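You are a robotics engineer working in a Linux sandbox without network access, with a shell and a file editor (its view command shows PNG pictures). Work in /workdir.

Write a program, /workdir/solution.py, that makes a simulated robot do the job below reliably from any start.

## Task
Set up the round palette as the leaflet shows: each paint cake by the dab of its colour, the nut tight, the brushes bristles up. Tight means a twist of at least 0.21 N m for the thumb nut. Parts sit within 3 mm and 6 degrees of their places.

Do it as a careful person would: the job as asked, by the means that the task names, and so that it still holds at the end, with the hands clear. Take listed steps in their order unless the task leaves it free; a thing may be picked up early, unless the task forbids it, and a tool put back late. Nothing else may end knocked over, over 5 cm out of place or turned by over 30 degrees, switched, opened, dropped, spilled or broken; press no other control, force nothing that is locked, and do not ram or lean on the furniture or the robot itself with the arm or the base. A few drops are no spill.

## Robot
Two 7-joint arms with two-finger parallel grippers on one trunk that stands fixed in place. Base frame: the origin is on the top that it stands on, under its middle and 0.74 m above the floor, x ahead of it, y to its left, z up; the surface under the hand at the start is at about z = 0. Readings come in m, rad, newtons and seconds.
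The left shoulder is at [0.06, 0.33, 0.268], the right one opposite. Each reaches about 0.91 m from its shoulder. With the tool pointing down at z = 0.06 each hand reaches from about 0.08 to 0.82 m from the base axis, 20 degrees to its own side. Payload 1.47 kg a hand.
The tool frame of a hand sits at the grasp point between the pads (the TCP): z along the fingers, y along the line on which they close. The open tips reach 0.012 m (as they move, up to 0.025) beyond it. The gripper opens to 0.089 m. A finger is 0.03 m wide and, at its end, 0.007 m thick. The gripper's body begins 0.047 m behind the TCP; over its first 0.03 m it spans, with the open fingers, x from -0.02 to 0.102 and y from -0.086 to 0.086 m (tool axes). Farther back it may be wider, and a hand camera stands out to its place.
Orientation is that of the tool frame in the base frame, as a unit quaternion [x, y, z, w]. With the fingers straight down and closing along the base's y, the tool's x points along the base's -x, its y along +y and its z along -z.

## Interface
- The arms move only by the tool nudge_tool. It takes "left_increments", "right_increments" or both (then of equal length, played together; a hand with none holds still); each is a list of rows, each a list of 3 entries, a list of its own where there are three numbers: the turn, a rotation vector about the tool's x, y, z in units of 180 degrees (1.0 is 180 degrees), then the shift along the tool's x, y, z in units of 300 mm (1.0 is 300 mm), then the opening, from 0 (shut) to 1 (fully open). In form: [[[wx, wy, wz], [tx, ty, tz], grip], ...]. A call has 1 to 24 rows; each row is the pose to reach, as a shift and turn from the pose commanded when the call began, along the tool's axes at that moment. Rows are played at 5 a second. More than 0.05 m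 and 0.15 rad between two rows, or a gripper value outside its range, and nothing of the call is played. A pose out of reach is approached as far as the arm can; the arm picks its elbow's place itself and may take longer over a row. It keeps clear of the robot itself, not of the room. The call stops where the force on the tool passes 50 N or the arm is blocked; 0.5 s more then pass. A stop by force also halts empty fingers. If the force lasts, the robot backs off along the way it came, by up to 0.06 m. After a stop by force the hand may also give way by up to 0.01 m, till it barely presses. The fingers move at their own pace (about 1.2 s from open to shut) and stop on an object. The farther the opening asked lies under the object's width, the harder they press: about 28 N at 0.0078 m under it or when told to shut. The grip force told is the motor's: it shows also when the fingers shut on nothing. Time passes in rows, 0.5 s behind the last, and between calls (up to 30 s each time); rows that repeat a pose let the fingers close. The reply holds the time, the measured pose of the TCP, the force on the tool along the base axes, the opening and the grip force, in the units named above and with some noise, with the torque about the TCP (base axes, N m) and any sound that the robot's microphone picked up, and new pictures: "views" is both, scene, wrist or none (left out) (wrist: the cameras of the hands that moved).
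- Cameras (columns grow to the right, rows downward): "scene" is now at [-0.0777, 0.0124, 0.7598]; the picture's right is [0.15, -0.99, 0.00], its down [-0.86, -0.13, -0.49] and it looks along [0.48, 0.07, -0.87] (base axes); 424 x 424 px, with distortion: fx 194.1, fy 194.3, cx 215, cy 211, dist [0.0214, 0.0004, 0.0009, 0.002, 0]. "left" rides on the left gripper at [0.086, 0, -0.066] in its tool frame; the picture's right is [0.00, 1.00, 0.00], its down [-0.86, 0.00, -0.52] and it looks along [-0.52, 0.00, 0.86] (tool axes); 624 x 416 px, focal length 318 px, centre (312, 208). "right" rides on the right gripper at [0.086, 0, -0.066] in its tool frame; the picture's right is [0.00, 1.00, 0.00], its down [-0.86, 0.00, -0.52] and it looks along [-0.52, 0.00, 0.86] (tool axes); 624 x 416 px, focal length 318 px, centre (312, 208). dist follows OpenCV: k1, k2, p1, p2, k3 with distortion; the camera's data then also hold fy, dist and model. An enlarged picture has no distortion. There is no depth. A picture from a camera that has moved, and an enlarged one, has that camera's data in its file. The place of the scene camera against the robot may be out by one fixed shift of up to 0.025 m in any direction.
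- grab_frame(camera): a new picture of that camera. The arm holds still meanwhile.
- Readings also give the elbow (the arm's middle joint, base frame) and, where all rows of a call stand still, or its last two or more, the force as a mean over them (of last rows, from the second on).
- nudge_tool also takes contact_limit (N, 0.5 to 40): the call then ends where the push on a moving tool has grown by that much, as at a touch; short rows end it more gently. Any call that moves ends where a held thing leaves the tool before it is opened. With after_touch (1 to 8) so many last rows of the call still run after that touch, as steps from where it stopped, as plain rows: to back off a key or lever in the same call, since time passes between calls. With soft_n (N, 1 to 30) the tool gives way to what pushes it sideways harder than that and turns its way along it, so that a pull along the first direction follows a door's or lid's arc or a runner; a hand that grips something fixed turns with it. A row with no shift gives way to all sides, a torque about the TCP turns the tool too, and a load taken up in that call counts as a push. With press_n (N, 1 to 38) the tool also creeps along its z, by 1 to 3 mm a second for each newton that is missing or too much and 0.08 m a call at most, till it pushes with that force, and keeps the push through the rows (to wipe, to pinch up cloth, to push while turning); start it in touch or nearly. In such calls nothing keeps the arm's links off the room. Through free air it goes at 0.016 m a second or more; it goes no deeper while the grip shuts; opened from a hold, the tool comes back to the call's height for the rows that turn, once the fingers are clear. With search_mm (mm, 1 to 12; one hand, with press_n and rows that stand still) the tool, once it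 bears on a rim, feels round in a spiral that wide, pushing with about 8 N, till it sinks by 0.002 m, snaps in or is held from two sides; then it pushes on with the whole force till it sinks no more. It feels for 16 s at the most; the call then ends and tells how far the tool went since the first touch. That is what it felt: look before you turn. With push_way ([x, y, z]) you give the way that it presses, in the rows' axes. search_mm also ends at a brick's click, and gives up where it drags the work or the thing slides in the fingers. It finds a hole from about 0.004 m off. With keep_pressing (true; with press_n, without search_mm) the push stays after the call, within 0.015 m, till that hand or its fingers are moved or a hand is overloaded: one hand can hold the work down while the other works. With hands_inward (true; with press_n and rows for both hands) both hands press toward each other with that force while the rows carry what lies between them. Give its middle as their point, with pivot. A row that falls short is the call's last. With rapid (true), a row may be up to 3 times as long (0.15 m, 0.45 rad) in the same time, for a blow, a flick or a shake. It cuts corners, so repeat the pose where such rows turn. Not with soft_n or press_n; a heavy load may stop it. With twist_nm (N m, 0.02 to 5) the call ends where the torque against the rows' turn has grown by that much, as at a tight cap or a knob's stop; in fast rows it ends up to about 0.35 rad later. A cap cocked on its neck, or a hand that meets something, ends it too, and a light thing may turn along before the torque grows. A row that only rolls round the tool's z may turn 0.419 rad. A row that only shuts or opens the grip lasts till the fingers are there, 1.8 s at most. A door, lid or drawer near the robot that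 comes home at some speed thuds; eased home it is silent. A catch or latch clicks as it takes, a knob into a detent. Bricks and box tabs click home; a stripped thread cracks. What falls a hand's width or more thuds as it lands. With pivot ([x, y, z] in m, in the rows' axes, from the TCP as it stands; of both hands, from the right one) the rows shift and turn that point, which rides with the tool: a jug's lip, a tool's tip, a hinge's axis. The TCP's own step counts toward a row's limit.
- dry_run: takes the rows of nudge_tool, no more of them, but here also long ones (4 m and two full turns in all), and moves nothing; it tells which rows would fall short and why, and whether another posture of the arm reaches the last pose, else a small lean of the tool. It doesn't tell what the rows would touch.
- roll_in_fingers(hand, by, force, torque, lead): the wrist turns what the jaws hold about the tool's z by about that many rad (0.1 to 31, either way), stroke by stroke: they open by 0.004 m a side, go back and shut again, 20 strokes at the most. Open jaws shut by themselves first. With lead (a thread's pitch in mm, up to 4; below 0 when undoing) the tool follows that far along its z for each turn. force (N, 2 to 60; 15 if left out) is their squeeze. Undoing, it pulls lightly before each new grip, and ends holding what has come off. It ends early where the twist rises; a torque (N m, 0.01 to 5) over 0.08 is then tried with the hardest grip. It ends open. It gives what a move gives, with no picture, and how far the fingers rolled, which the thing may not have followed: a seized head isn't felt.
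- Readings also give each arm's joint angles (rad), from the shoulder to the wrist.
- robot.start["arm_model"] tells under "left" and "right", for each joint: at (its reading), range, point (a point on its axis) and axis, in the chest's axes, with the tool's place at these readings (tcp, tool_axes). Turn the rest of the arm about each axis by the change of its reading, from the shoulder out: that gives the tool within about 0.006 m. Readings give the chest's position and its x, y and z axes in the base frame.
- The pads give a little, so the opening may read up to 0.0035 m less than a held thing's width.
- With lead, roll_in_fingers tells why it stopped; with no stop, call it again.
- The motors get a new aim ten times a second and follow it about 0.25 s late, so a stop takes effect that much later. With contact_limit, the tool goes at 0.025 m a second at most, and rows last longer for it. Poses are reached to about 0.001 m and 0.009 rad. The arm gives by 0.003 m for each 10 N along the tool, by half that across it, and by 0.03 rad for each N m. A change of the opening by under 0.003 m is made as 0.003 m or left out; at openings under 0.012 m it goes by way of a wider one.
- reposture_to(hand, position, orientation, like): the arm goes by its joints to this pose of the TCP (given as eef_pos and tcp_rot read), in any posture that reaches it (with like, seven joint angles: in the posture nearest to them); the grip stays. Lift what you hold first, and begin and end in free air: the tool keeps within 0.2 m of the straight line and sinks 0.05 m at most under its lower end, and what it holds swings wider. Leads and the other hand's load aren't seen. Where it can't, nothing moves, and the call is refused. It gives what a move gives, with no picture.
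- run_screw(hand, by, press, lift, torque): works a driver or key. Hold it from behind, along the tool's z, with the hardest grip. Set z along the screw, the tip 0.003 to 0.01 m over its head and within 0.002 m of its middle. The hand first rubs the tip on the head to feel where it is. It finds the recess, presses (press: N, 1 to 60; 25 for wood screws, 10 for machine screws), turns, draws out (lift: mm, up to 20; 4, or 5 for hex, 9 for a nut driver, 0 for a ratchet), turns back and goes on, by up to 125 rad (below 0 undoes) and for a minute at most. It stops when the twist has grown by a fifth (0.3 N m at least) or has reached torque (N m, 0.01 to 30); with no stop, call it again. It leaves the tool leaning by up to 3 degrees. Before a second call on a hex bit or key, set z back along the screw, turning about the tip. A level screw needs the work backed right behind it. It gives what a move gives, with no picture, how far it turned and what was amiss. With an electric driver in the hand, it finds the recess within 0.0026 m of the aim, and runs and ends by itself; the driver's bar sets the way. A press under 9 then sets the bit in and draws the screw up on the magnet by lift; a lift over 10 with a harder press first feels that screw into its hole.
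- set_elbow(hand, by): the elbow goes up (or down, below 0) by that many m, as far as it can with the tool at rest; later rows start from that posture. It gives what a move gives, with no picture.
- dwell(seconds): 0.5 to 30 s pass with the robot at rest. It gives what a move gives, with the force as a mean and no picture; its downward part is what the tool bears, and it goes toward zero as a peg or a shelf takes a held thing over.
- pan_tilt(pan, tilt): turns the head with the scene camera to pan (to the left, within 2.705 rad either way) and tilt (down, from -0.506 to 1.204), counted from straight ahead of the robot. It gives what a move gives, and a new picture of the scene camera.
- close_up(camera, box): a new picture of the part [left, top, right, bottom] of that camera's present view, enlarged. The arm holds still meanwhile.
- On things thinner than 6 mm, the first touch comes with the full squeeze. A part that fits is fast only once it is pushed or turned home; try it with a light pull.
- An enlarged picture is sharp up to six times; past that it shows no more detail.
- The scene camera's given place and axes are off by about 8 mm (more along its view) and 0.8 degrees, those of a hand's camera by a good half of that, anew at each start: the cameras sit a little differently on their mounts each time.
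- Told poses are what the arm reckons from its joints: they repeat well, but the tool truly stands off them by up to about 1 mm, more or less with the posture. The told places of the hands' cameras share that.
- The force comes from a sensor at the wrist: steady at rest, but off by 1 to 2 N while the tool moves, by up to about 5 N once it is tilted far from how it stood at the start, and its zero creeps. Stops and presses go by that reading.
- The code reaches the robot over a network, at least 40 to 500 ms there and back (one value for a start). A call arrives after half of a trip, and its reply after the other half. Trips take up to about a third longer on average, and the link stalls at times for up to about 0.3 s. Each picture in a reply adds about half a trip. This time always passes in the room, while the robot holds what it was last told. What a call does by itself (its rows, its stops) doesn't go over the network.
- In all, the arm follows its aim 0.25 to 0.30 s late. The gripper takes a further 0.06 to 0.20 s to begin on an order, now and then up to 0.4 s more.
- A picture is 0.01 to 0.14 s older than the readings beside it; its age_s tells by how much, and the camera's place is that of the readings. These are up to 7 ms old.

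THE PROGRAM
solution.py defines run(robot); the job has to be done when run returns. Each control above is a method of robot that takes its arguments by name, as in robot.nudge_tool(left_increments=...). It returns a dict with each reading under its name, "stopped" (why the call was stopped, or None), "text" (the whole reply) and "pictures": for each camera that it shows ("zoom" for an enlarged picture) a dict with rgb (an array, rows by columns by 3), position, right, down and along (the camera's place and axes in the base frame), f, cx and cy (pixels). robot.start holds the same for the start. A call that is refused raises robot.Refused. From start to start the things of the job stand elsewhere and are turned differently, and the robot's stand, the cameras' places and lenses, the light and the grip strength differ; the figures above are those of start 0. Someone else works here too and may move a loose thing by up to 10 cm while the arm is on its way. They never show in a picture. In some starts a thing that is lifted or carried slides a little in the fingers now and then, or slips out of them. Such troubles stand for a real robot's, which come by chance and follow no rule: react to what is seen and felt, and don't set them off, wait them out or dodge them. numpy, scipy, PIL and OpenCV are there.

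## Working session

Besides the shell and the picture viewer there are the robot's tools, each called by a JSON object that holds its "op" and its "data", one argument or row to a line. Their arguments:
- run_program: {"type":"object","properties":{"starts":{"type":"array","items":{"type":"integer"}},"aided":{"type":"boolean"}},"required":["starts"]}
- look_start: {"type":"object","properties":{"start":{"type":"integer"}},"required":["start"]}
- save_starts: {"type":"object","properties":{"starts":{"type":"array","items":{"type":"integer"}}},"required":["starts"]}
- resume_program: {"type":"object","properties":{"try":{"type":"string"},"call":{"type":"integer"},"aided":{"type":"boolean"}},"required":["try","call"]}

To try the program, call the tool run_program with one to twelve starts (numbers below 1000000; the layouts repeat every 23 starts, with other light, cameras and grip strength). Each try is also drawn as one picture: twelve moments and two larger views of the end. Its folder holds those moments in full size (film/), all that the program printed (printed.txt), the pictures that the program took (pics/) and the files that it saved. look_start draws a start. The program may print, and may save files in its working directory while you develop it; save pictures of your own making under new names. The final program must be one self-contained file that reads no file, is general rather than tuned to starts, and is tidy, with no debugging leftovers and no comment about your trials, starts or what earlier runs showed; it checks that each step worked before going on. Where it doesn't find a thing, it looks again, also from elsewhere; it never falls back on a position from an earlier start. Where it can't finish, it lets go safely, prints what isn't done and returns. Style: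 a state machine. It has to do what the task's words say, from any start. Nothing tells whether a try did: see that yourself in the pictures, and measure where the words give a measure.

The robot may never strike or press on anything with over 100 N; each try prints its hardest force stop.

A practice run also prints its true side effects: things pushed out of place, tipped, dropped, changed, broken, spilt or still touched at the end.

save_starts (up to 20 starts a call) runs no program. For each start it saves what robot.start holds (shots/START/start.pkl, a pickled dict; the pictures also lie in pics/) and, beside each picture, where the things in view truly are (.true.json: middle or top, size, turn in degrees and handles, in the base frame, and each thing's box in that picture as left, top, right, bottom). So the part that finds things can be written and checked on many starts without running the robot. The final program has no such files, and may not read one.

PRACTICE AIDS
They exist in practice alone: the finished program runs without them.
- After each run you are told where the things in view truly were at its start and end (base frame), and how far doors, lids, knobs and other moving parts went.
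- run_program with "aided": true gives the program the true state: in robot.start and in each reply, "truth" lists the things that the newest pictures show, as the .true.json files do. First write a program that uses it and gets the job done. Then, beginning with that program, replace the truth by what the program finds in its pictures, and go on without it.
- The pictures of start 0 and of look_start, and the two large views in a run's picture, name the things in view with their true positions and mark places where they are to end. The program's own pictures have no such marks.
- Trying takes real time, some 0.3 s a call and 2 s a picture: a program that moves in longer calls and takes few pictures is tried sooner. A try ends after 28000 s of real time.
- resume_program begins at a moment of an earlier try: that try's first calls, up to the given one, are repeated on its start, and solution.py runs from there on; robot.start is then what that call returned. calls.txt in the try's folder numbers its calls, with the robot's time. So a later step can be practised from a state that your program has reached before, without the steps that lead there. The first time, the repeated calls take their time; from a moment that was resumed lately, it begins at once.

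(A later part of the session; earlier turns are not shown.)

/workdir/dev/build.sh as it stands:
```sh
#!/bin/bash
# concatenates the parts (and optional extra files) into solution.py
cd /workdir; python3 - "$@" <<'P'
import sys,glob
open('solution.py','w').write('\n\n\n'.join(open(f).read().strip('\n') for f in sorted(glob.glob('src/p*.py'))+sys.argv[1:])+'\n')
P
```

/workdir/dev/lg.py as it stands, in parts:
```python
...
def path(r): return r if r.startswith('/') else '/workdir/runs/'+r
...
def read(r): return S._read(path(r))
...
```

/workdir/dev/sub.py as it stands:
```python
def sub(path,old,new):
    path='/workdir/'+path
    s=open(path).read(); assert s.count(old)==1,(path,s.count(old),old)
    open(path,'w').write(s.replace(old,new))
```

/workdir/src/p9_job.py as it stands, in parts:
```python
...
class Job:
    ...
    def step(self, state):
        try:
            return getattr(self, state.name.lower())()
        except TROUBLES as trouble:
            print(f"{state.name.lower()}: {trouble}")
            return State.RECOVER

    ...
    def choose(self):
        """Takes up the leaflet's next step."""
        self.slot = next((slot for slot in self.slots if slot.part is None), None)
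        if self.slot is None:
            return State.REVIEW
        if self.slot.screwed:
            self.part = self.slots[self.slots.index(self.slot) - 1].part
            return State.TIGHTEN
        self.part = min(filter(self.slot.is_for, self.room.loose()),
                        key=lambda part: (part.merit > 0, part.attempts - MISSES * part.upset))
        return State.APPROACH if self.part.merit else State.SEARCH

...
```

View /workdir/pics/m.png

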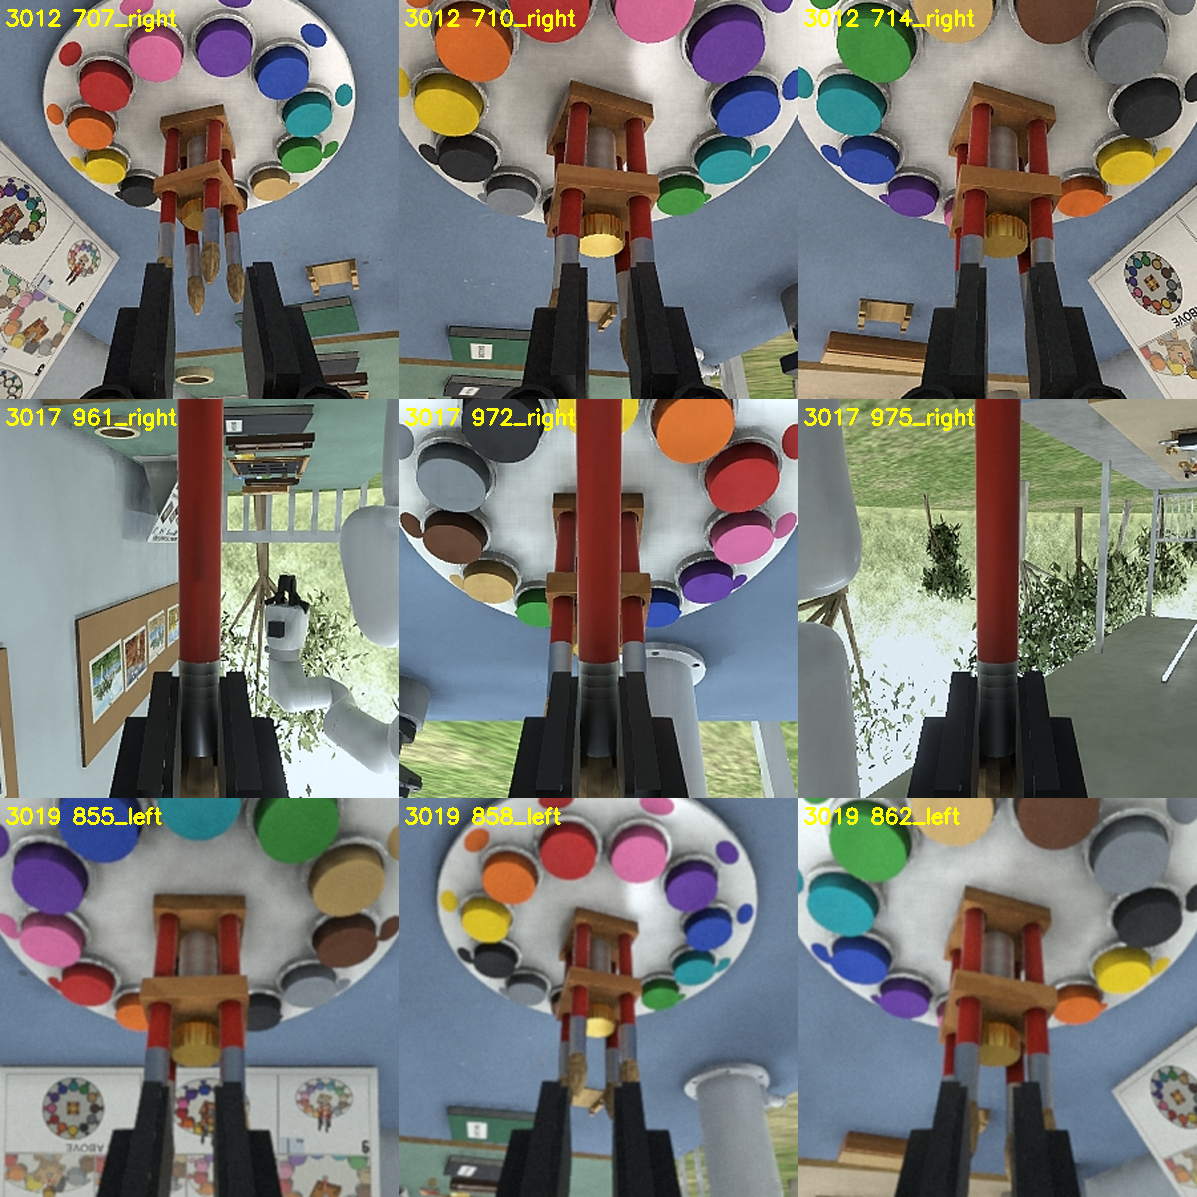

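```bash
cd /workdir && python3 dev/lg.py 040_start3019 652 660 | cut -c1-190; python3 dev/lg.py 040_start3019 670 677 | cut -c1-190; echo; python3 dev/lg.py 040_start3012 483 505 | cut -c1-190; cat > /tmp/c6.py <<'E'
import sys; sys.path[:0]=['/workdir/dev']
from lg import *
for r in sorted(glob.glob('/workdir/runs/039_*')+glob.glob('/workdir/runs/040_*')):
    r=r.split('/')[-1]; L=read(r); st=[e for e in L if e[0]=='state']; out={}
    for a,b in zip(st,st[1:]):
        if a[2]=='INSERT':
            calls=[e for e in L if e[0]=='call' and a[1]<e[1]<=b[1]]
            F=max(abs(e[4][('left' if 'left_increments' in e[3] else 'right')+'_wrist_force'][2]) for e in calls) if calls else 0
            k=a[4].split()[-1]; out.setdefault(k,[]).append((sum('press_n' in e[3] for e in calls),b[2]=='RECOVER',F))
    print(r,{k:(len(v),sum(x[0] for x in v),sum(x[1] for x in v),round(max(x[2] for x in v))) for k,v in out.items()})
    read.cache_clear()
E
python3 /tmp/c6.py
```

```text
652 nudge r 6r g1.2 {'contact_limit': 8} [313.1, 98.2, 232.7] F [-0.2, -0.3, -0.5] w 0.0116 28.0 
-- INSERT brush t=1455
653 nudge r 1r g1.2 {'contact_limit': 8} [313.0, 98.5, 225.2] F [0.0, -0.5, -0.7] w 0.0116 27.9 
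654 nudge r 24r g1.2 {'contact_limit': 8} [312.9, 97.8, 155.8] F [-0.3, -0.6, -0.5] w 0.0116 27.8 
655 nudge r 6r g1.2 {'contact_limit': 8} [312.6, 98.0, 152.1] F [-1.9, -1.8, -0.7] w 0.0116 27.9 stopped in row 4 : the force on the tool changed by as much as was ask
656 nudge r 2r g1.2 {'press_n': 8, 'push_way': [0.84, -0.004, 0.543]} [312.5, 98.4, 151.8] F [-5.5, -7.2, 11.6] w 0.0116 27.8 
657 nudge r 2r g1.2 {'press_n': 8, 'push_way': [0.846, -0.005, 0.534]} [312.5, 98.3, 151.6] F [-4.5, -5.4, 7.6] w 0.0116 27.9 
658 nudge r 2r g1.2 {'press_n': 8, 'push_way': [0.846, -0.003, 0.534]} [312.5, 98.3, 151.6] F [-4.5, -5.5, 7.4] w 0.0116 27.9 
-- RECOVER brush t=1467
659 nudge r 4r g1.2 {'contact_limit': 8} [314.2, 97.9, 162.0] F [-0.2, -0.6, -0.6] w 0.0116 28.3 
660 nudge r 5r g1.2 {'contact_limit': 16} [313.5, 98.2, 246.2] F [-0.2, -0.4, -0.6] w 0.0116 27.6 
-- CARRY brush t=1473
670 nudge r 6r g1.2 {'contact_limit': 8} [318.2, 86.3, 232.3] F [0.1, -0.1, -1.3] w 0.0116 27.9 
-- INSERT brush t=1490
671 nudge r 1r g1.2 {'contact_limit': 8} [318.1, 86.4, 225.5] F [0.1, -0.1, -1.0] w 0.0116 27.9 
672 nudge r 24r g1.2 {'contact_limit': 8} [318.2, 86.3, 155.0] F [-0.6, -0.8, 0.8] w 0.0116 28.3 
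673 nudge r 6r g1.2 {'contact_limit': 8} [317.1, 85.3, 152.4] F [-1.7, -1.0, -2.4] w 0.0116 27.9 stopped in row 3 : the force on the tool changed by as much as was ask
674 nudge r 2r g1.2 {'press_n': 8, 'push_way': [0.853, -0.011, 0.522]} [317.4, 86.0, 152.9] F [-4.8, -7.4, 11.1] w 0.0116 28.0 
675 nudge r 2r g1.2 {'press_n': 8, 'push_way': [0.862, -0.009, 0.507]} [317.6, 86.0, 152.9] F [-4.1, -5.9, 7.5] w 0.0116 27.7 
676 nudge r 2r g1.2 {'press_n': 8, 'push_way': [0.86, -0.01, 0.51]} [317.6, 86.0, 152.8] F [-3.8, -5.6, 7.5] w 0.0116 27.8 
-- RECOVER brush t=1502
677 nudge r 4r g1.2 {'contact_limit': 8} [318.4, 86.4, 161.6] F [-0.1, 0.1, -1.4] w 0.0116 27.5 

483 nudge r 6r g1.2 {'contact_limit': 8} [417.3, -183.7, 231.2] F [0.8, 1.5, -1.7] w 0.012 28.6 
-- INSERT brush t=1140
484 nudge r 1r g1.2 {'contact_limit': 8} [417.7, -183.3, 224.7] F [0.8, 1.7, -1.5] w 0.012 28.1 
485 nudge r 24r g1.2 {'contact_limit': 8} [417.6, -183.5, 154.8] F [0.8, 1.8, 2.6] w 0.012 27.8 
486 nudge r 6r g1.2 {'contact_limit': 8} [417.1, -183.7, 154.3] F [0.7, 2.7, -1.2] w 0.0115 28.1 stopped in row 3 : the force on the tool changed by as much as was ask
487 nudge r 2r g1.2 {'press_n': 8, 'push_way': [0.845, 0.0, 0.536]} [418.2, -183.5, 154.1] F [-0.7, 1.7, 11.4] w 0.0115 27.6 
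488 nudge r 2r g1.2 {'press_n': 8, 'push_way': [0.85, 0.002, 0.527]} [418.3, -183.6, 154.1] F [-0.9, 1.9, 6.8] w 0.0115 28.3 
489 nudge r 2r g1.2 {'press_n': 8, 'push_way': [0.847, 0.004, 0.531]} [418.4, -183.6, 154.1] F [-1.4, 1.8, 9.2] w 0.0115 27.5 
-- RECOVER brush t=1153
490 nudge r 3r g1.2 {'contact_limit': 8} [418.1, -184.0, 166.0] F [1.0, 1.4, -1.4] w 0.0115 27.5 
491 nudge r 4r g1.2 {'contact_limit': 16} [417.9, -183.6, 244.8] F [0.8, 1.7, -1.3] w 0.0115 27.6 
-- CARRY brush t=1158
492 repos r   [448.3, -197.9, 222.1] F [0.9, 1.4, -0.6] w 0.0115 27.4 
493 repos r   [477.7, -211.9, 199.6] F [0.5, 0.8, -0.6] w 0.0115 28.2 
494 pic right
495 repos r   [411.1, -202.5, 334.5] F [0.7, 1.2, -1.3] w 0.0115 28.2 
-- ALIGN brush t=1164
496 repos l   [366.0, 539.2, 430.3] F [0.8, 0.5, 0.2] w 0.0115 0.1 
497 repos l   [442.2, -52.3, 408.6] F [0.7, 0.8, 0.9] w 0.0115 0.1 
498 pic left
499 repos l   [362.9, 540.7, 430.2] F [0.6, 0.7, 0.6] w 0.0115 0.0 
500 repos l   [227.9, 661.5, 369.7] F [0.8, 0.7, 0.8] w 0.0115 0.0 
501 pic right
502 nudge r 6r g1.2 {'contact_limit': 8} [410.0, -201.3, 232.6] F [0.8, 1.0, -1.0] w 0.0115 27.9 
-- INSERT brush t=1177
503 nudge r 1r g1.2 {'contact_limit': 8} [410.0, -201.3, 225.2] F [0.7, 1.5, -1.2] w 0.0115 27.7 
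504 nudge r 24r g1.2 {'contact_limit': 8} [411.3, -202.4, 153.8] F [0.7, 1.0, -1.0] w 0.0115 27.6 
505 nudge r 6r g1.2 {'contact_limit': 8} [410.7, -202.1, 150.1] F [-0.3, 1.3, -1.5] w 0.0115 28.2 stopped in row 4 : the force on the tool changed by as much as was ask
-- RELEASE brush t=1186
039_start3000 {'cake': (13, 7, 1, 13), 'plate': (2, 0, 0, 1), 'sleeve': (1, 0, 0, 1), 'nut': (5, 15, 4, 8), 'brush': (3, 1, 0, 12)}
039_start3001 {'cake': (10, 4, 0, 10)}
039_start3002 {'cake': (12, 0, 0, 1), 'plate': (2, 0, 0, 2), 'sleeve': (1, 0, 0, 0), 'nut': (4, 12, 3, 8), 'brush': (4, 0, 0, 1)}
039_start3003 {'cake': (12, 2, 0, 9), 'plate': (2, 0, 0, 1), 'sleeve': (1, 0, 0, 0), 'nut': (1, 1, 0, 6), 'brush': (5, 9, 2, 10)}
039_start3004 {'cake': (12, 3, 0, 10), 'plate': (2, 0, 0, 1), 'sleeve': (1, 0, 0, 1), 'nut': (2, 5, 1, 8), 'brush': (4, 0, 0, 2)}
039_start3005 {'cake': (12, 0, 0, 2), 'plate': (2, 0, 0, 3), 'sleeve': (1, 0, 0, 1), 'nut': (1, 2, 0, 5), 'brush': (4, 0, 0, 3)}
039_start3006 {'cake': (12, 0, 0, 1), 'plate': (2, 0, 0, 1), 'sleeve': (1, 0, 0, 1), 'nut': (1, 3, 0, 4), 'brush': (4, 0, 0, 2)}
039_start3007 {'cake': (12, 0, 0, 1), 'plate': (4, 8, 2, 11), 'sleeve': (1, 0, 0, 1)}
039_start3008 {'cake': (12, 1, 0, 1), 'plate': (2, 0, 0, 2), 'sleeve': (1, 0, 0, 1), 'nut': (1, 3, 0, 5), 'brush': (4, 0, 0, 3)}
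039_start3009 {'cake': (12, 0, 0, 1)}
039_start3010 {'cake': (12, 0, 0, 2), 'plate': (2, 0, 0, 2), 'sleeve': (1, 0, 0, 2), 'nut': (1, 3, 0, 5), 'brush': (5, 3, 1, 8)}
039_start3011 {'cake': (12, 3, 0, 9), 'plate': (2, 1, 0, 2), 'sleeve': (1, 0, 0, 0)}
040_start3001 {'cake': (12, 2, 0, 6), 'plate': (2, 0, 0, 1), 'sleeve': (1, 0, 0, 1), 'nut': (1, 1, 0, 5), 'brush': (4, 0, 0, 1)}
040_start3007 {'cake': (12, 0, 0, 1), 'plate': (2, 0, 0, 2), 'sleeve': (1, 0, 0, 1), 'nut': (1, 2, 0, 6), 'brush': (4, 0, 0, 2)}
040_start3009 {'cake': (12, 0, 0, 1), 'plate': (2, 0, 0, 1), 'sleeve': (1, 0, 0, 1), 'nut': (1, 3, 0, 3), 'brush': (4, 0, 0, 1)}
040_start3011 {'cake': (12, 4, 0, 11), 'plate': (2, 2, 0, 1), 'sleeve': (1, 3, 0, 10), 'nut': (2, 5, 1, 6), 'brush': (4, 0, 0, 1)}
040_start3012 {'cake': (12, 0, 0, 1), 'plate': (2, 0, 0, 1), 'sleeve': (1, 0, 0, 1), 'nut': (1, 1, 0, 6), 'brush': (5, 3, 1, 11)}
040_start3013 {'cake': (12, 1, 0, 8), 'plate': (2, 0, 0, 1), 'sleeve': (1, 3, 0, 10), 'nut': (1, 2, 0, 6), 'brush': (4, 0, 0, 1)}
040_start3014 {'cake': (11, 0, 0, 1), 'plate': (2, 0, 0, 1), 'sleeve': (1, 0, 0, 1), 'nut': (1, 3, 0, 4), 'brush': (4, 0, 0, 1)}
040_start3015 {'cake': (12, 0, 0, 1), 'plate': (2, 0, 0, 1), 'sleeve': (1, 0, 0, 1), 'nut': (1, 2, 0, 6), 'brush': (4, 0, 0, 2)}
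040_start3016 {'cake': (12, 1, 0, 1), 'plate': (2, 0, 0, 1), 'sleeve': (1, 0, 0, 1), 'nut': (1, 3, 0, 4), 'brush': (4, 0, 0, 2)}
040_start3017 {'cake': (12, 8, 0, 11), 'plate': (2, 0, 0, 1), 'sleeve': (1, 0, 0, 1), 'nut': (1, 2, 0, 6), 'brush': (12, 30, 10, 11)}
040_start3018 {'cake': (12, 4, 0, 10), 'plate': (2, 0, 0, 1), 'sleeve': (1, 0, 0, 1), 'nut': (1, 2, 0, 6), 'brush': (4, 0, 0, 2)}
040_start3019 {'cake': (12, 0, 0, 1), 'plate': (2, 0, 0, 1), 'sleeve': (1, 0, 0, 0), 'nut': (1, 2, 0, 5), 'brush': (8, 12, 4, 12)}
```

```bash
cd /workdir && python3 - <<'E'
import sys; sys.path[:0]=['/workdir/dev']
from sub import sub
sub('src/p9_job.py','''"""Takes up the leaflet's next step."""''','''"""Takes up the leaflet's next step. Of like parts, one that is lost or upset goes first."""''')
E
bash dev/build.sh && python3 dev/lint.py 105 | grep -v "UNUSED def"; grep -n -i "open(\|pickle\|_OPT\|start [0-9]\|truth\|trial" solution.py; python3 -c "import solution" && cp solution.py dev/solution_run041.py && rm -rf dev/src_run041 && cp -r src dev/src_run041 && md5sum solution.py
```

```text
UNUSED arg dish_rim _eye
UNUSED arg dish_outline _eye
lines 2431 triple blanks 0
675:            if leg not in checked and not is_open(*nodes[list(leg)]):
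853:        def is_open(start, end):
861:        if is_open(*ends):
45f32a22924e349089676518279a029f  solution.py
```

{"op": "run_program", "data": {
  "starts": [4000,4001,4002,4003,4004,4005,4006,4007,4008,4009,4010,4011]
}}

```text
start 4000: the program ran to its end; ended at 1057 s after 532 calls; force stops 0; side effects: none; picture: runs/041_start4000/film.png
truly, at the start (base frame, m): palette dish middle [0.3, -0.17, 0.05], turned -90.0 degrees; yellow paint cake middle [0.344, 0.022, 0.01], turned -92.0 degrees; orange paint cake middle [0.079, -0.063, 0.01], turned 115.0 degrees; pink paint cake middle [0.203, -0.439, 0.01], turned 158.0 degrees; purple paint cake middle [0.283, -0.45, 0.01], turned -74.0 degrees; blue paint cake middle [0.24, -0.355, 0.01], turned -98.0 degrees; teal paint cake middle [0.34, 0.078, 0.01], turned -83.0 degrees; green paint cake middle [0.092, -0.228, 0.01], turned 180.0 degrees; beige paint cake middle [0.103, 0.106, 0.01], turned 116.0 degrees; brown paint cake middle [0.2, 0.111, 0.01], turned 95.0 degrees; grey paint cake middle [0.377, -0.361, 0.01], turned 71.0 degrees; black paint cake middle [0.273, 0.045, 0.01], turned -169.0 degrees; brush plate middle [0.41, 0.014, 0.007], turned -91.0 degrees; brush plate middle [0.124, 0.211, 0.007], turned -131.0 degrees; spacer sleeve middle [0.458, -0.472, 0.025], turned -42.0 degrees; class brush middle [0.343, 0.204, 0.018], turned -69.0 degrees
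truly, at the end (base frame, m): palette dish middle [0.239, -0.153, 0.05], turned -93.0 degrees; yellow paint cake middle [0.334, -0.157, 0.022], turned 6.0 degrees; orange paint cake middle [0.319, -0.204, 0.022], turned 162.0 degrees; red paint cake middle [0.283, -0.237, 0.022], turned 113.0 degrees; pink paint cake middle [0.234, -0.247, 0.022], turned -128.0 degrees; purple paint cake middle [0.187, -0.232, 0.022], turned -137.0 degrees; blue paint cake middle [0.154, -0.196, 0.022], turned -31.0 degrees; teal paint cake middle [0.144, -0.148, 0.022], turned 8.0 degrees; green paint cake middle [0.159, -0.101, 0.022], turned 171.0 degrees; beige paint cake middle [0.196, -0.068, 0.022], turned 176.0 degrees; brown paint cake middle [0.244, -0.058, 0.022], turned 14.0 degrees; grey paint cake middle [0.29, -0.073, 0.022], turned 86.0 degrees; black paint cake middle [0.323, -0.109, 0.022], turned 28.0 degrees; brush plate middle [0.239, -0.153, 0.083], turned 177.0 degrees; brush plate middle [0.239, -0.153, 0.019], turned -93.0 degrees; class brush middle [0.258, -0.135, 0.093], turned 76.0 degrees
the palette is set up

start 4001: the program ran to its end; ended at 1036 s after 503 calls; force stops 0; side effects: none; picture: runs/041_start4001/film.png
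truly, at the start (base frame, m): palette dish middle [0.381, -0.211, 0.05], turned -88.0 degrees; yellow paint cake middle [0.424, -0.017, 0.01], turned -79.0 degrees; orange paint cake middle [0.136, -0.103, 0.01], turned -114.0 degrees; red paint cake middle [0.138, -0.414, 0.01], turned 101.0 degrees; pink paint cake middle [0.322, -0.519, 0.01], turned -103.0 degrees; purple paint cake middle [0.403, -0.495, 0.01], turned -15.0 degrees; blue paint cake middle [0.343, -0.42, 0.01], turned -176.0 degrees; teal paint cake middle [0.38, 0.067, 0.01], turned -83.0 degrees; green paint cake middle [0.266, -0.455, 0.01], turned -169.0 degrees; beige paint cake middle [0.206, 0.056, 0.01], turned -146.0 degrees; brown paint cake middle [0.283, 0.052, 0.01], turned -93.0 degrees; grey paint cake middle [0.479, -0.414, 0.01], turned -107.0 degrees; black paint cake middle [0.21, -0.021, 0.01], turned -102.0 degrees; brush plate middle [0.504, -0.012, 0.007], turned 170.0 degrees; brush plate middle [0.469, 0.134, 0.007], turned 18.0 degrees; spacer sleeve middle [0.189, -0.481, 0.025], turned -170.0 degrees
truly, at the end (base frame, m): palette dish middle [0.29, -0.194, 0.05], turned -87.0 degrees; yellow paint cake middle [0.385, -0.19, 0.022], turned -149.0 degrees; orange paint cake middle [0.375, -0.238, 0.022], turned -79.0 degrees; red paint cake middle [0.342, -0.274, 0.022], turned 148.0 degrees; pink paint cake middle [0.295, -0.289, 0.022], turned -56.0 degrees; purple paint cake middle [0.247, -0.279, 0.022], turned 17.0 degrees; blue paint cake middle [0.21, -0.246, 0.022], turned -97.0 degrees; teal paint cake middle [0.195, -0.199, 0.022], turned -91.0 degrees; green paint cake middle [0.206, -0.15, 0.022], turned -90.0 degrees; beige paint cake middle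 [0.239, -0.114, 0.022], turned -152.0 degrees; brown paint cake middle [0.286, -0.098, 0.022], turned -22.0 degrees; grey paint cake middle [0.334, -0.11, 0.022], turned 66.0 degrees; black paint cake middle [0.37, -0.143, 0.022], turned -54.0 degrees; brush plate middle [0.29, -0.194, 0.019], turned -177.0 degrees; brush plate middle [0.29, -0.194, 0.083], turned 3.0 degrees; spacer sleeve middle [0.29, -0.195, 0.051], turned -97.0 degrees
the palette is set up

start 4002: the program ran to its end; ended at 1087 s after 552 calls; force stops 0; side effects: none; picture: runs/041_start4002/film.png
truly, at the start (base frame, m): palette dish middle [0.388, 0.033, 0.05], turned -98.0 degrees; yellow paint cake middle [0.39, 0.241, 0.01], turned 20.0 degrees; orange paint cake middle [0.125, 0.108, 0.01], turned -143.0 degrees; red paint cake middle [0.234, -0.248, 0.01], turned 59.0 degrees; pink paint cake middle [0.324, -0.257, 0.01], turned -90.0 degrees; purple paint cake middle [0.489, -0.209, 0.01], turned -101.0 degrees; blue paint cake middle [0.288, -0.182, 0.01], turned -101.0 degrees; teal paint cake middle [0.375, 0.304, 0.01], turned 174.0 degrees; green paint cake middle [0.189, -0.081, 0.01], turned -164.0 degrees; beige paint cake middle [0.201, 0.273, 0.01], turned -155.0 degrees; brown paint cake middle [0.283, 0.315, 0.01], turned -99.0 degrees; grey paint cake middle [0.36, -0.165, 0.01], turned -113.0 degrees; black paint cake middle [0.196, 0.174, 0.01], turned -94.0 degrees; brush plate middle [0.571, 0.357, 0.007], turned -165.0 degrees; brush plate middle [0.489, 0.334, 0.007], turned -82.0 degrees; spacer sleeve middle [0.418, -0.185, 0.025], turned 86.0 degrees
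truly, at the end (base frame, m): palette dish middle [0.387, 0.033, 0.05], turned -98.0 degrees; yellow paint cake middle [0.481, 0.02, 0.022], turned 166.0 degrees; orange paint cake middle [0.462, -0.026, 0.022], turned -76.0 degrees; red paint cake middle [0.423, -0.056, 0.022], turned -11.0 degrees; pink paint cake middle [0.374, -0.062, 0.022], turned 45.0 degrees; purple paint cake middle [0.329, -0.042, 0.022], turned -3.0 degrees; blue paint cake middle [0.3, -0.003, 0.022], turned -114.0 degrees; teal paint cake middle [0.294, 0.046, 0.022], turned -7.0 degrees; green paint cake middle [0.313, 0.091, 0.022], turned -32.0 degrees; beige paint cake middle [0.352, 0.121, 0.022], turned -70.0 degrees; brown paint cake middle [0.4, 0.127, 0.022], turned -37.0 degrees; grey paint cake middle [0.446, 0.108, 0.022], turned 17.0 degrees; black paint cake middle [0.475, 0.068, 0.022], turned 154.0 degrees; brush plate middle [0.387, 0.033, 0.083], turned -8.0 degrees; brush plate middle [0.388, 0.033, 0.019], turned -98.0 degrees; spacer sleeve middle [0.388, 0.033, 0.051], turned -115.0 degrees
grasp: the green paint cake is not where it was
approach: the green paint cake is not where it was
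carry: the left arm was stopped on its way: stopped (left hand): the held thing left the tool; the commanded pose is now the measured one
the palette is set up

start 4003: the program ran to its end; ended at 1200 s after 521 calls; force stops 0; side effects: none; picture: runs/041_start4003/film.png
truly, at the start (base frame, m): palette dish middle [0.32, 0.084, 0.05], turned -82.0 degrees; yellow paint cake middle [0.396, 0.284, 0.01], turned -80.0 degrees; orange paint cake middle [0.11, 0.161, 0.01], turned -78.0 degrees; red paint cake middle [0.227, -0.205, 0.01], turned -59.0 degrees; pink paint cake middle [0.296, -0.209, 0.01], turned -108.0 degrees; purple paint cake middle [0.362, -0.218, 0.01], turned -45.0 degrees; blue paint cake middle [0.317, -0.139, 0.01], turned -65.0 degrees; teal paint cake middle [0.363, 0.363, 0.01], turned -104.0 degrees; green paint cake middle [0.083, -0.154, 0.01], turned 169.0 degrees; beige paint cake middle [0.164, 0.362, 0.01], turned 57.0 degrees; brown paint cake middle [0.177, 0.288, 0.01], turned 70.0 degrees; grey paint cake middle [0.395, -0.133, 0.01], turned -57.0 degrees; black paint cake middle [0.307, 0.299, 0.01], turned -94.0 degrees; brush plate middle [0.519, 0.087, 0.007], turned 91.0 degrees; brush plate middle [0.485, 0.336, 0.007], turned -22.0 degrees; spacer sleeve middle [0.233, -0.144, 0.025], turned 143.0 degrees
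truly, at the end (base frame, m): palette dish middle [0.32, 0.084, 0.05], turned -82.0 degrees; yellow paint cake middle [0.414, 0.098, 0.022], turned -102.0 degrees; orange paint cake middle [0.409, 0.049, 0.022], turned -90.0 degrees; red paint cake middle [0.38, 0.01, 0.022], turned -123.0 degrees; pink paint cake middle [0.334, -0.01, 0.022], turned -24.0 degrees; purple paint cake middle [0.285, -0.005, 0.022], turned 125.0 degrees; blue paint cake middle [0.245, 0.025, 0.022], turned -126.0 degrees; teal paint cake middle [0.226, 0.07, 0.022], turned -32.0 degrees; green paint cake middle [0.231, 0.119, 0.022], turned 172.0 degrees; beige paint cake middle [0.26, 0.159, 0.022], turned 71.0 degrees; brown paint cake middle [0.306, 0.178, 0.022], turned 94.0 degrees; grey paint cake middle [0.355, 0.172, 0.022], turned -37.0 degrees; black paint cake middle [0.395, 0.143, 0.022], turned -39.0 degrees; brush plate middle [0.32, 0.084, 0.083], turned -172.0 degrees; brush plate middle [0.32, 0.084, 0.019], turned -81.0 degrees; spacer sleeve middle [0.321, 0.084, 0.051], turned 25.0 degrees
grasp: the left hand was stopped: stopped in row 6 (left hand): the held thing left the tool; the commanded pose is now the measured one
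the palette is set up

start 4004: the program ran to its end; ended at 1224 s after 559 calls; force stops 0; side effects: none; picture: runs/041_start4004/film.png
truly, at the start (base frame, m): palette dish middle [0.35, 0.08, 0.05], turned -90.0 degrees; yellow paint cake middle [0.379, 0.273, 0.01], turned -160.0 degrees; orange paint cake middle [0.138, 0.101, 0.01], turned 179.0 degrees; red paint cake middle [0.083, -0.14, 0.01], turned -20.0 degrees; pink paint cake middle [0.32, -0.206, 0.01], turned 149.0 degrees; purple paint cake middle [0.468, -0.115, 0.01], turned 98.0 degrees; blue paint cake middle [0.252, -0.108, 0.01], turned 164.0 degrees; teal paint cake middle [0.459, 0.357, 0.01], turned -109.0 degrees; green paint cake middle [0.171, -0.124, 0.01], turned 85.0 degrees; beige paint cake middle [0.198, 0.259, 0.01], turned -154.0 degrees; brown paint cake middle [0.35, 0.36, 0.01], turned -142.0 degrees; grey paint cake middle [0.317, -0.132, 0.01], turned -64.0 degrees; black paint cake middle [0.278, 0.285, 0.01], turned 167.0 degrees; brush plate middle [0.453, 0.273, 0.007], turned 16.0 degrees; brush plate middle [0.611, 0.432, 0.007], turned 152.0 degrees; spacer sleeve middle [0.097, 0.013, 0.025], turned -177.0 degrees
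truly, at the end (base frame, m): palette dish middle [0.35, 0.079, 0.05], turned -90.0 degrees; yellow paint cake middle [0.445, 0.079, 0.022], turned -22.0 degrees; orange paint cake middle [0.432, 0.031, 0.022], turned 166.0 degrees; red paint cake middle [0.398, -0.003, 0.022], turned -80.0 degrees; pink paint cake middle [0.35, -0.016, 0.022], turned 5.0 degrees; purple paint cake middle [0.303, -0.003, 0.022], turned -163.0 degrees; blue paint cake middle [0.268, 0.032, 0.022], turned -139.0 degrees; teal paint cake middle [0.255, 0.08, 0.022], turned 142.0 degrees; green paint cake middle [0.268, 0.127, 0.022], turned -164.0 degrees; beige paint cake middle [0.303, 0.162, 0.022], turned -44.0 degrees; brown paint cake middle [0.351, 0.174, 0.022], turned 108.0 degrees; grey paint cake middle [0.398, 0.162, 0.022], turned 75.0 degrees; black paint cake middle [0.433, 0.126, 0.022], turned -162.0 degrees; brush plate middle [0.35, 0.079, 0.019], turned 0.0 degrees; brush plate middle [0.35, 0.079, 0.083], turned 180.0 degrees; spacer sleeve middle [0.351, 0.079, 0.051], turned 148.0 degrees
grasp: the left hand was stopped: stopped in row 6 (left hand): the held thing left the tool; the commanded pose is now the measured one
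the palette is set up

start 4005: the program ran to its end; ended at 1272 s after 608 calls; force stops 0; side effects: none; picture: runs/041_start4005/film.png
truly, at the start (base frame, m): palette dish middle [0.344, 0.176, 0.05], turned -89.0 degrees; yellow paint cake middle [0.453, 0.354, 0.01], turned -73.0 degrees; orange paint cake middle [0.162, 0.358, 0.01], turned -113.0 degrees; red paint cake middle [0.135, -0.155, 0.01], turned 81.0 degrees; pink paint cake middle [0.145, 0.024, 0.01], turned -45.0 degrees; purple paint cake middle [0.375, -0.087, 0.01], turned -107.0 degrees; blue paint cake middle [0.309, -0.006, 0.01], turned -78.0 degrees; teal paint cake middle [0.382, 0.353, 0.01], turned 180.0 degrees; green paint cake middle [0.191, -0.068, 0.01], turned 19.0 degrees; beige paint cake middle [0.092, 0.424, 0.01], turned -137.0 degrees; brown paint cake middle [0.268, 0.434, 0.01], turned -86.0 degrees; grey paint cake middle [0.369, -0.002, 0.01], turned -101.0 degrees; black paint cake middle [0.262, 0.371, 0.01], turned -116.0 degrees; brush plate middle [0.359, 0.428, 0.007], turned -135.0 degrees; brush plate middle [0.497, 0.505, 0.007], turned 139.0 degrees; spacer sleeve middle [0.457, -0.076, 0.025], turned -62.0 degrees
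truly, at the end (base frame, m): palette dish middle [0.343, 0.176, 0.05], turned -89.0 degrees; yellow paint cake middle [0.438, 0.177, 0.022], turned 110.0 degrees; orange paint cake middle [0.427, 0.13, 0.022], turned -88.0 degrees; red paint cake middle [0.393, 0.094, 0.022], turned 44.0 degrees; pink paint cake middle [0.345, 0.08, 0.022], turned -60.0 degrees; purple paint cake middle [0.298, 0.092, 0.022], turned 57.0 degrees; blue paint cake middle [0.262, 0.126, 0.022], turned -16.0 degrees; teal paint cake middle [0.248, 0.173, 0.022], turned 104.0 degrees; green paint cake middle [0.259, 0.221, 0.022], turned 62.0 degrees; beige paint cake middle [0.294, 0.257, 0.022], turned 169.0 degrees; brown paint cake middle [0.341, 0.271, 0.022], turned 148.0 degrees; grey paint cake middle [0.389, 0.259, 0.022], turned -83.0 degrees; black paint cake middle [0.424, 0.225, 0.022], turned -19.0 degrees; brush plate middle [0.343, 0.176, 0.019], turned 1.0 degrees; brush plate middle [0.343, 0.176, 0.083], turned 91.0 degrees; spacer sleeve middle [0.343, 0.176, 0.051], turned -76.0 degrees
grasp: the left hand was stopped: stopped in row 5 (left hand): the held thing left the tool; the commanded pose is now the measured one
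grasp: the left hand was stopped: stopped in row 6 (left hand): the held thing left the tool; the commanded pose is now the measured one
grasp: the left hand was stopped: stopped in row 6 (left hand): the held thing left the tool; the commanded pose is now the measured one
grasp: the left hand was stopped: stopped in row 6 (left hand): the held thing left the tool; the commanded pose is now the measured one
grasp: the left hand was stopped: stopped in row 5 (left hand): the held thing left the tool; the commanded pose is now the measured one
insert: the thumb nut stopped -1.3 mm over its seat
the palette is set up

start 4006: the program ran to its end; ended at 1109 s after 518 calls; force stops 0; side effects: none; picture: runs/041_start4006/film.png
truly, at the start (base frame, m): palette dish middle [0.3, -0.27, 0.05], turned -90.0 degrees; yellow paint cake middle [0.321, -0.075, 0.01], turned -81.0 degrees; orange paint cake middle [0.166, -0.09, 0.01], turned 108.0 degrees; pink paint cake middle [0.327, -0.472, 0.01], turned -95.0 degrees; purple paint cake middle [0.258, -0.525, 0.01], turned 180.0 degrees; blue paint cake middle [0.262, -0.459, 0.01], turned -93.0 degrees; teal paint cake middle [0.341, 0.008, 0.01], turned -117.0 degrees; beige paint cake middle [0.025, -0.092, 0.01], turned -18.0 degrees; brown paint cake middle [0.183, -0.011, 0.01], turned -118.0 degrees; grey paint cake middle [0.397, -0.46, 0.01], turned 30.0 degrees; black paint cake middle [0.251, -0.07, 0.01], turned -98.0 degrees; brush plate middle [0.419, -0.08, 0.007], turned -165.0 degrees; brush plate middle [0.561, 0.071, 0.007], turned 16.0 degrees; spacer sleeve middle [0.469, -0.151, 0.025], turned 160.0 degrees; class brush middle [0.299, 0.138, 0.018], turned -83.0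 degrees; class brush middle [0.304, 0.093, 0.018], turned -83.0 degrees
truly, at the end (base frame, m): palette dish middle [0.3, -0.27, 0.05], turned -90.0 degrees; yellow paint cake middle [0.395, -0.27, 0.022], turned 75.0 degrees; orange paint cake middle [0.382, -0.317, 0.022], turned 101.0 degrees; red paint cake middle [0.348, -0.353, 0.022], turned -140.0 degrees; pink paint cake middle [0.3, -0.365, 0.022], turned -32.0 degrees; purple paint cake middle [0.252, -0.352, 0.022], turned 139.0 degrees; blue paint cake middle [0.217, -0.318, 0.022], turned 168.0 degrees; teal paint cake middle [0.204, -0.27, 0.022], turned -38.0 degrees; green paint cake middle [0.217, -0.222, 0.022], turned -75.0 degrees; beige paint cake middle [0.252, -0.188, 0.022], turned -126.0 degrees; brown paint cake middle [0.3, -0.174, 0.022], turned -133.0 degrees; grey paint cake middle [0.347, -0.187, 0.022], turned 133.0 degrees; black paint cake middle [0.383, -0.223, 0.022], turned -162.0 degrees; brush plate middle [0.3, -0.27, 0.019], turned 180.0 degrees; brush plate middle [0.3, -0.27, 0.083], turned 180.0 degrees; spacer sleeve middle [0.299, -0.27, 0.051], turned -41.0 degrees
carry: the right arm cannot get to where it is wanted
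the palette is set up

start 4007: the program ran to its end; ended at 1094 s after 511 calls; force stops 0; side effects: none; picture: runs/041_start4007/film.png
truly, at the start (base frame, m): palette dish middle [0.389, 0.166, 0.05], turned -88.0 degrees; yellow paint cake middle [0.391, 0.364, 0.01], turned -79.0 degrees; red paint cake middle [0.257, -0.029, 0.01], turned -76.0 degrees; pink paint cake middle [0.289, -0.128, 0.01], turned -128.0 degrees; purple paint cake middle [0.382, -0.069, 0.01], turned -105.0 degrees; blue paint cake middle [0.314, -0.012, 0.01], turned -90.0 degrees; teal paint cake middle [0.379, 0.427, 0.01], turned -98.0 degrees; green paint cake middle [0.119, 0.024, 0.01], turned -82.0 degrees; brown paint cake middle [0.31, 0.433, 0.01], turned -98.0 degrees; grey paint cake middle [0.403, -0.01, 0.01], turned -89.0 degrees; black paint cake middle [0.329, 0.353, 0.01], turned -95.0 degrees; brush plate middle [0.49, 0.356, 0.007], turned 96.0 degrees; brush plate middle [0.487, 0.457, 0.007], turned -59.0 degrees; spacer sleeve middle [0.164, -0.05, 0.025], turned 146.0 degrees; class brush middle [0.345, 0.585, 0.018], turned -84.0 degrees; class brush middle [0.35, 0.541, 0.018], turned -84.0 degrees
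truly, at the end (base frame, m): palette dish middle [0.389, 0.166, 0.05], turned -88.0 degrees; yellow paint cake middle [0.484, 0.169, 0.022], turned -15.0 degrees; orange paint cake middle [0.473, 0.121, 0.022], turned -149.0 degrees; red paint cake middle [0.44, 0.085, 0.022], turned -151.0 degrees; pink paint cake middle [0.392, 0.071, 0.022], turned 42.0 degrees; purple paint cake middle [0.345, 0.082, 0.022], turned -152.0 degrees; blue paint cake middle [0.308, 0.116, 0.022], turned -35.0 degrees; teal paint cake middle [0.294, 0.162, 0.022], turned -168.0 degrees; green paint cake middle [0.305, 0.211, 0.022], turned 153.0 degrees; beige paint cake middle [0.338, 0.247, 0.022], turned 138.0 degrees; brown paint cake middle [0.386, 0.262, 0.022], turned -23.0 degrees; grey paint cake middle [0.434, 0.25, 0.022], turned -61.0 degrees; black paint cake middle [0.47, 0.216, 0.022], turned -81.0 degrees; brush plate middle [0.389, 0.166, 0.083], turned 91.0 degrees; brush plate middle [0.389, 0.166, 0.019], turned -88.0 degrees; spacer sleeve middle [0.39, 0.166, 0.051], turned -106.0 degrees
grasp: the yellow paint cake is not where it was
the palette is set up

start 4008: the program ran to its end; ended at 1055 s after 533 calls; force stops 0; side effects: none; picture: runs/041_start4008/film.png
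truly, at the start (base frame, m): palette dish middle [0.35, 0.08, 0.05], turned -90.0 degrees; yellow paint cake middle [0.404, 0.286, 0.01], turned -92.0 degrees; orange paint cake middle [0.251, 0.261, 0.01], turned -132.0 degrees; red paint cake middle [0.149, -0.167, 0.01], turned 20.0 degrees; pink paint cake middle [0.231, -0.209, 0.01], turned -77.0 degrees; purple paint cake middle [0.358, -0.187, 0.01], turned -97.0 degrees; blue paint cake middle [0.363, -0.094, 0.01], turned -90.0 degrees; teal paint cake middle [0.396, 0.352, 0.01], turned -28.0 degrees; green paint cake middle [0.194, -0.101, 0.01], turned 170.0 degrees; beige paint cake middle [0.082, 0.216, 0.01], turned -106.0 degrees; brown paint cake middle [0.311, 0.376, 0.01], turned 46.0 degrees; grey paint cake middle [0.455, -0.121, 0.01], turned 84.0 degrees; black paint cake middle [0.316, 0.281, 0.01], turned -87.0 degrees; brush plate middle [0.496, 0.295, 0.007], turned 33.0 degrees; brush plate middle [0.562, 0.395, 0.007], turned 30.0 degrees; spacer sleeve middle [0.517, -0.119, 0.025], turned 96.0 degrees
truly, at the end (base frame, m): palette dish middle [0.274, 0.053, 0.05], turned -94.0 degrees; yellow paint cake middle [0.369, 0.046, 0.022], turned -98.0 degrees; orange paint cake middle [0.353, -0.001, 0.022], turned 108.0 degrees; red paint cake middle [0.316, -0.032, 0.022], turned -84.0 degrees; pink paint cake middle [0.267, -0.042, 0.022], turned 39.0 degrees; purple paint cake middle [0.221, -0.026, 0.022], turned -111.0 degrees; blue paint cake middle [0.188, 0.011, 0.022], turned 64.0 degrees; teal paint cake middle [0.179, 0.058, 0.022], turned -39.0 degrees; green paint cake middle [0.194, 0.105, 0.022], turned 5.0 degrees; beige paint cake middle [0.231, 0.138, 0.022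], turned -10.0 degrees; brown paint cake middle [0.279, 0.147, 0.022], turned 79.0 degrees; grey paint cake middle [0.327, 0.131, 0.022], turned -16.0 degrees; black paint cake middle [0.359, 0.094, 0.022], turned -50.0 degrees; brush plate middle [0.273, 0.052, 0.083], turned 86.0 degrees; brush plate middle [0.273, 0.052, 0.019], turned -94.0 degrees; spacer sleeve middle [0.274, 0.052, 0.051], turned -77.0 degrees
the palette is set up

start 4009: the program ran to its end; ended at 1227 s after 521 calls; force stops 0; side effects: none; picture: runs/041_start4009/film.png
truly, at the start (base frame, m): palette dish middle [0.343, 0.067, 0.05], turned -91.0 degrees; yellow paint cake middle [0.364, 0.281, 0.01], turned -83.0 degrees; orange paint cake middle [0.152, 0.204, 0.01], turned 140.0 degrees; red paint cake middle [0.218, -0.192, 0.01], turned -80.0 degrees; pink paint cake middle [0.442, -0.215, 0.01], turned -89.0 degrees; purple paint cake middle [0.362, -0.21, 0.01], turned 174.0 degrees; blue paint cake middle [0.239, -0.113, 0.01], turned -68.0 degrees; teal paint cake middle [0.439, 0.319, 0.01], turned -80.0 degrees; green paint cake middle [0.113, -0.018, 0.01], turned 84.0 degrees; beige paint cake middle [0.205, 0.405, 0.01], turned 158.0 degrees; brown paint cake middle [0.224, 0.246, 0.01], turned 75.0 degrees; grey paint cake middle [0.421, -0.122, 0.01], turned -78.0 degrees; black paint cake middle [0.282, 0.342, 0.01], turned -113.0 degrees; brush plate middle [0.57, 0.346, 0.007], turned -99.0 degrees; brush plate middle [0.52, 0.477, 0.007], turned -4.0 degrees; spacer sleeve middle [0.514, -0.018, 0.025], turned 100.0 degrees
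truly, at the end (base frame, m): palette dish middle [0.343, 0.067, 0.05], turned -91.0 degrees; yellow paint cake middle [0.438, 0.065, 0.022], turned 112.0 degrees; orange paint cake middle [0.425, 0.018, 0.022], turned -125.0 degrees; red paint cake middle [0.389, -0.017, 0.022], turned -84.0 degrees; pink paint cake middle [0.341, -0.028, 0.022], turned 140.0 degrees; purple paint cake middle [0.294, -0.015, 0.022], turned 0.0 degrees; blue paint cake middle [0.26, 0.021, 0.022], turned -149.0 degrees; teal paint cake middle [0.248, 0.068, 0.022], turned -90.0 degrees; green paint cake middle [0.261, 0.117, 0.022], turned 41.0 degrees; beige paint cake middle [0.297, 0.15, 0.022], turned -155.0 degrees; brown paint cake middle [0.345, 0.162, 0.022], turned 89.0 degrees; grey paint cake middle [0.392, 0.149, 0.022], turned 30.0 degrees; black paint cake middle [0.426, 0.113, 0.022], turned -176.0 degrees; brush plate middle [0.343, 0.067, 0.083], turned 89.0 degrees; brush plate middle [0.343, 0.067, 0.019], turned 179.0 degrees; spacer sleeve middle [0.343, 0.067, 0.051], turned -8.0 degrees
the palette is set up

start 4010: the program ran to its end; ended at 1100 s after 509 calls; force stops 0; side effects: none; picture: runs/041_start4010/film.png
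truly, at the start (base frame, m): palette dish middle [0.386, 0.079, 0.05], turned -90.0 degrees; yellow paint cake middle [0.368, 0.287, 0.01], turned -89.0 degrees; orange paint cake middle [0.09, 0.089, 0.01], turned 103.0 degrees; red paint cake middle [0.161, -0.189, 0.01], turned 52.0 degrees; pink paint cake middle [0.258, -0.201, 0.01], turned 73.0 degrees; purple paint cake middle [0.45, -0.144, 0.01], turned -65.0 degrees; blue paint cake middle [0.264, -0.127, 0.01], turned -88.0 degrees; teal paint cake middle [0.393, 0.365, 0.01], turned -88.0 degrees; green paint cake middle [0.196, -0.089, 0.01], turned -35.0 degrees; beige paint cake middle [0.195, 0.28, 0.01], turned 167.0 degrees; brown paint cake middle [0.247, 0.357, 0.01], turned -29.0 degrees; grey paint cake middle [0.365, -0.133, 0.01], turned -75.0 degrees; black paint cake middle [0.3, 0.272, 0.01], turned -93.0 degrees; brush plate middle [0.458, 0.284, 0.007], turned -71.0 degrees; brush plate middle [0.615, 0.343, 0.007], turned -4.0 degrees; spacer sleeve middle [0.481, -0.23, 0.025], turned -56.0 degrees
truly, at the end (base frame, m): palette dish middle [0.386, 0.079, 0.05], turned -90.0 degrees; yellow paint cake middle [0.481, 0.078, 0.022], turned 55.0 degrees; orange paint cake middle [0.468, 0.031, 0.022], turned 145.0 degrees; red paint cake middle [0.433, -0.004, 0.022], turned 21.0 degrees; pink paint cake middle [0.386, -0.016, 0.022], turned 66.0 degrees; purple paint cake middle [0.338, -0.003, 0.022], turned -111.0 degrees; blue paint cake middle [0.304, 0.032, 0.022], turned 52.0 degrees; teal paint cake middle [0.291, 0.08, 0.022], turned -116.0 degrees; green paint cake middle [0.304, 0.127, 0.022], turned -17.0 degrees; beige paint cake middle [0.339, 0.162, 0.022],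 turned -147.0 degrees; brown paint cake middle [0.387, 0.174, 0.022], turned 14.0 degrees; grey paint cake middle [0.434, 0.161, 0.022], turned 60.0 degrees; black paint cake middle [0.468, 0.126, 0.022], turned 53.0 degrees; brush plate middle [0.386, 0.079, 0.083], turned -91.0 degrees; brush plate middle [0.386, 0.079, 0.019], turned 180.0 degrees; spacer sleeve middle [0.386, 0.079, 0.051], turned 16.0 degrees
the palette is set up

start 4011: the program ran to its end; ended at 1163 s after 511 calls; force stops 0; side effects: none; picture: runs/041_start4011/film.png
truly, at the start (base frame, m): palette dish middle [0.35, 0.18, 0.05], turned -90.0 degrees; yellow paint cake middle [0.381, 0.383, 0.01], turned -80.0 degrees; red paint cake middle [0.165, -0.065, 0.01], turned 29.0 degrees; pink paint cake middle [0.287, -0.075, 0.01], turned -100.0 degrees; purple paint cake middle [0.431, -0.092, 0.01], turned -151.0 degrees; blue paint cake middle [0.305, -0.008, 0.01], turned -89.0 degrees; teal paint cake middle [0.387, 0.45, 0.01], turned -82.0 degrees; green paint cake middle [0.211, 0.001, 0.01], turned -106.0 degrees; grey paint cake middle [0.417, -0.001, 0.01], turned -101.0 degrees; brush plate middle [0.463, 0.369, 0.007], turned -169.0 degrees; brush plate middle [0.56, 0.441, 0.007], turned -4.0 degrees; spacer sleeve middle [0.104, 0.121, 0.025], turned -47.0 degrees; class brush middle [0.432, 0.562, 0.018], turned -106.0 degrees; class brush middle [0.419, 0.519, 0.018], turned -106.0 degrees; class brush middle [0.328, -0.189, 0.018], turned -118.0 degrees; class brush middle [0.307, -0.228, 0.018], turned -118.0 degrees
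truly, at the end (base frame, m): palette dish middle [0.35, 0.18, 0.05], turned -90.0 degrees; orange paint cake middle [0.433, 0.132, 0.022], turned -96.0 degrees; red paint cake middle [0.397, 0.097, 0.022], turned 57.0 degrees; pink paint cake middle [0.35, 0.084, 0.022], turned 164.0 degrees; purple paint cake middle [0.302, 0.097, 0.022], turned 163.0 degrees; blue paint cake middle [0.268, 0.132, 0.022], turned 174.0 degrees; teal paint cake middle [0.255, 0.179, 0.022], turned 136.0 degrees; green paint cake middle [0.268, 0.227, 0.022], turned 22.0 degrees; beige paint cake middle [0.303, 0.262, 0.022], turned -167.0 degrees; brown paint cake middle [0.35, 0.275, 0.022], turned 37.0 degrees; grey paint cake middle [0.398, 0.263, 0.022], turned 128.0 degrees; black paint cake middle [0.433, 0.228, 0.022], turned -173.0 degrees; brush plate middle [0.35, 0.18, 0.019], turned 180.0 degrees; brush plate middle [0.35, 0.18, 0.083], turned -180.0 degrees; spacer sleeve middle [0.35, 0.179, 0.051], turned -3.0 degrees; class brush middle [0.332, 0.161, 0.093], turned -16.0 degrees
the palette is set up
```

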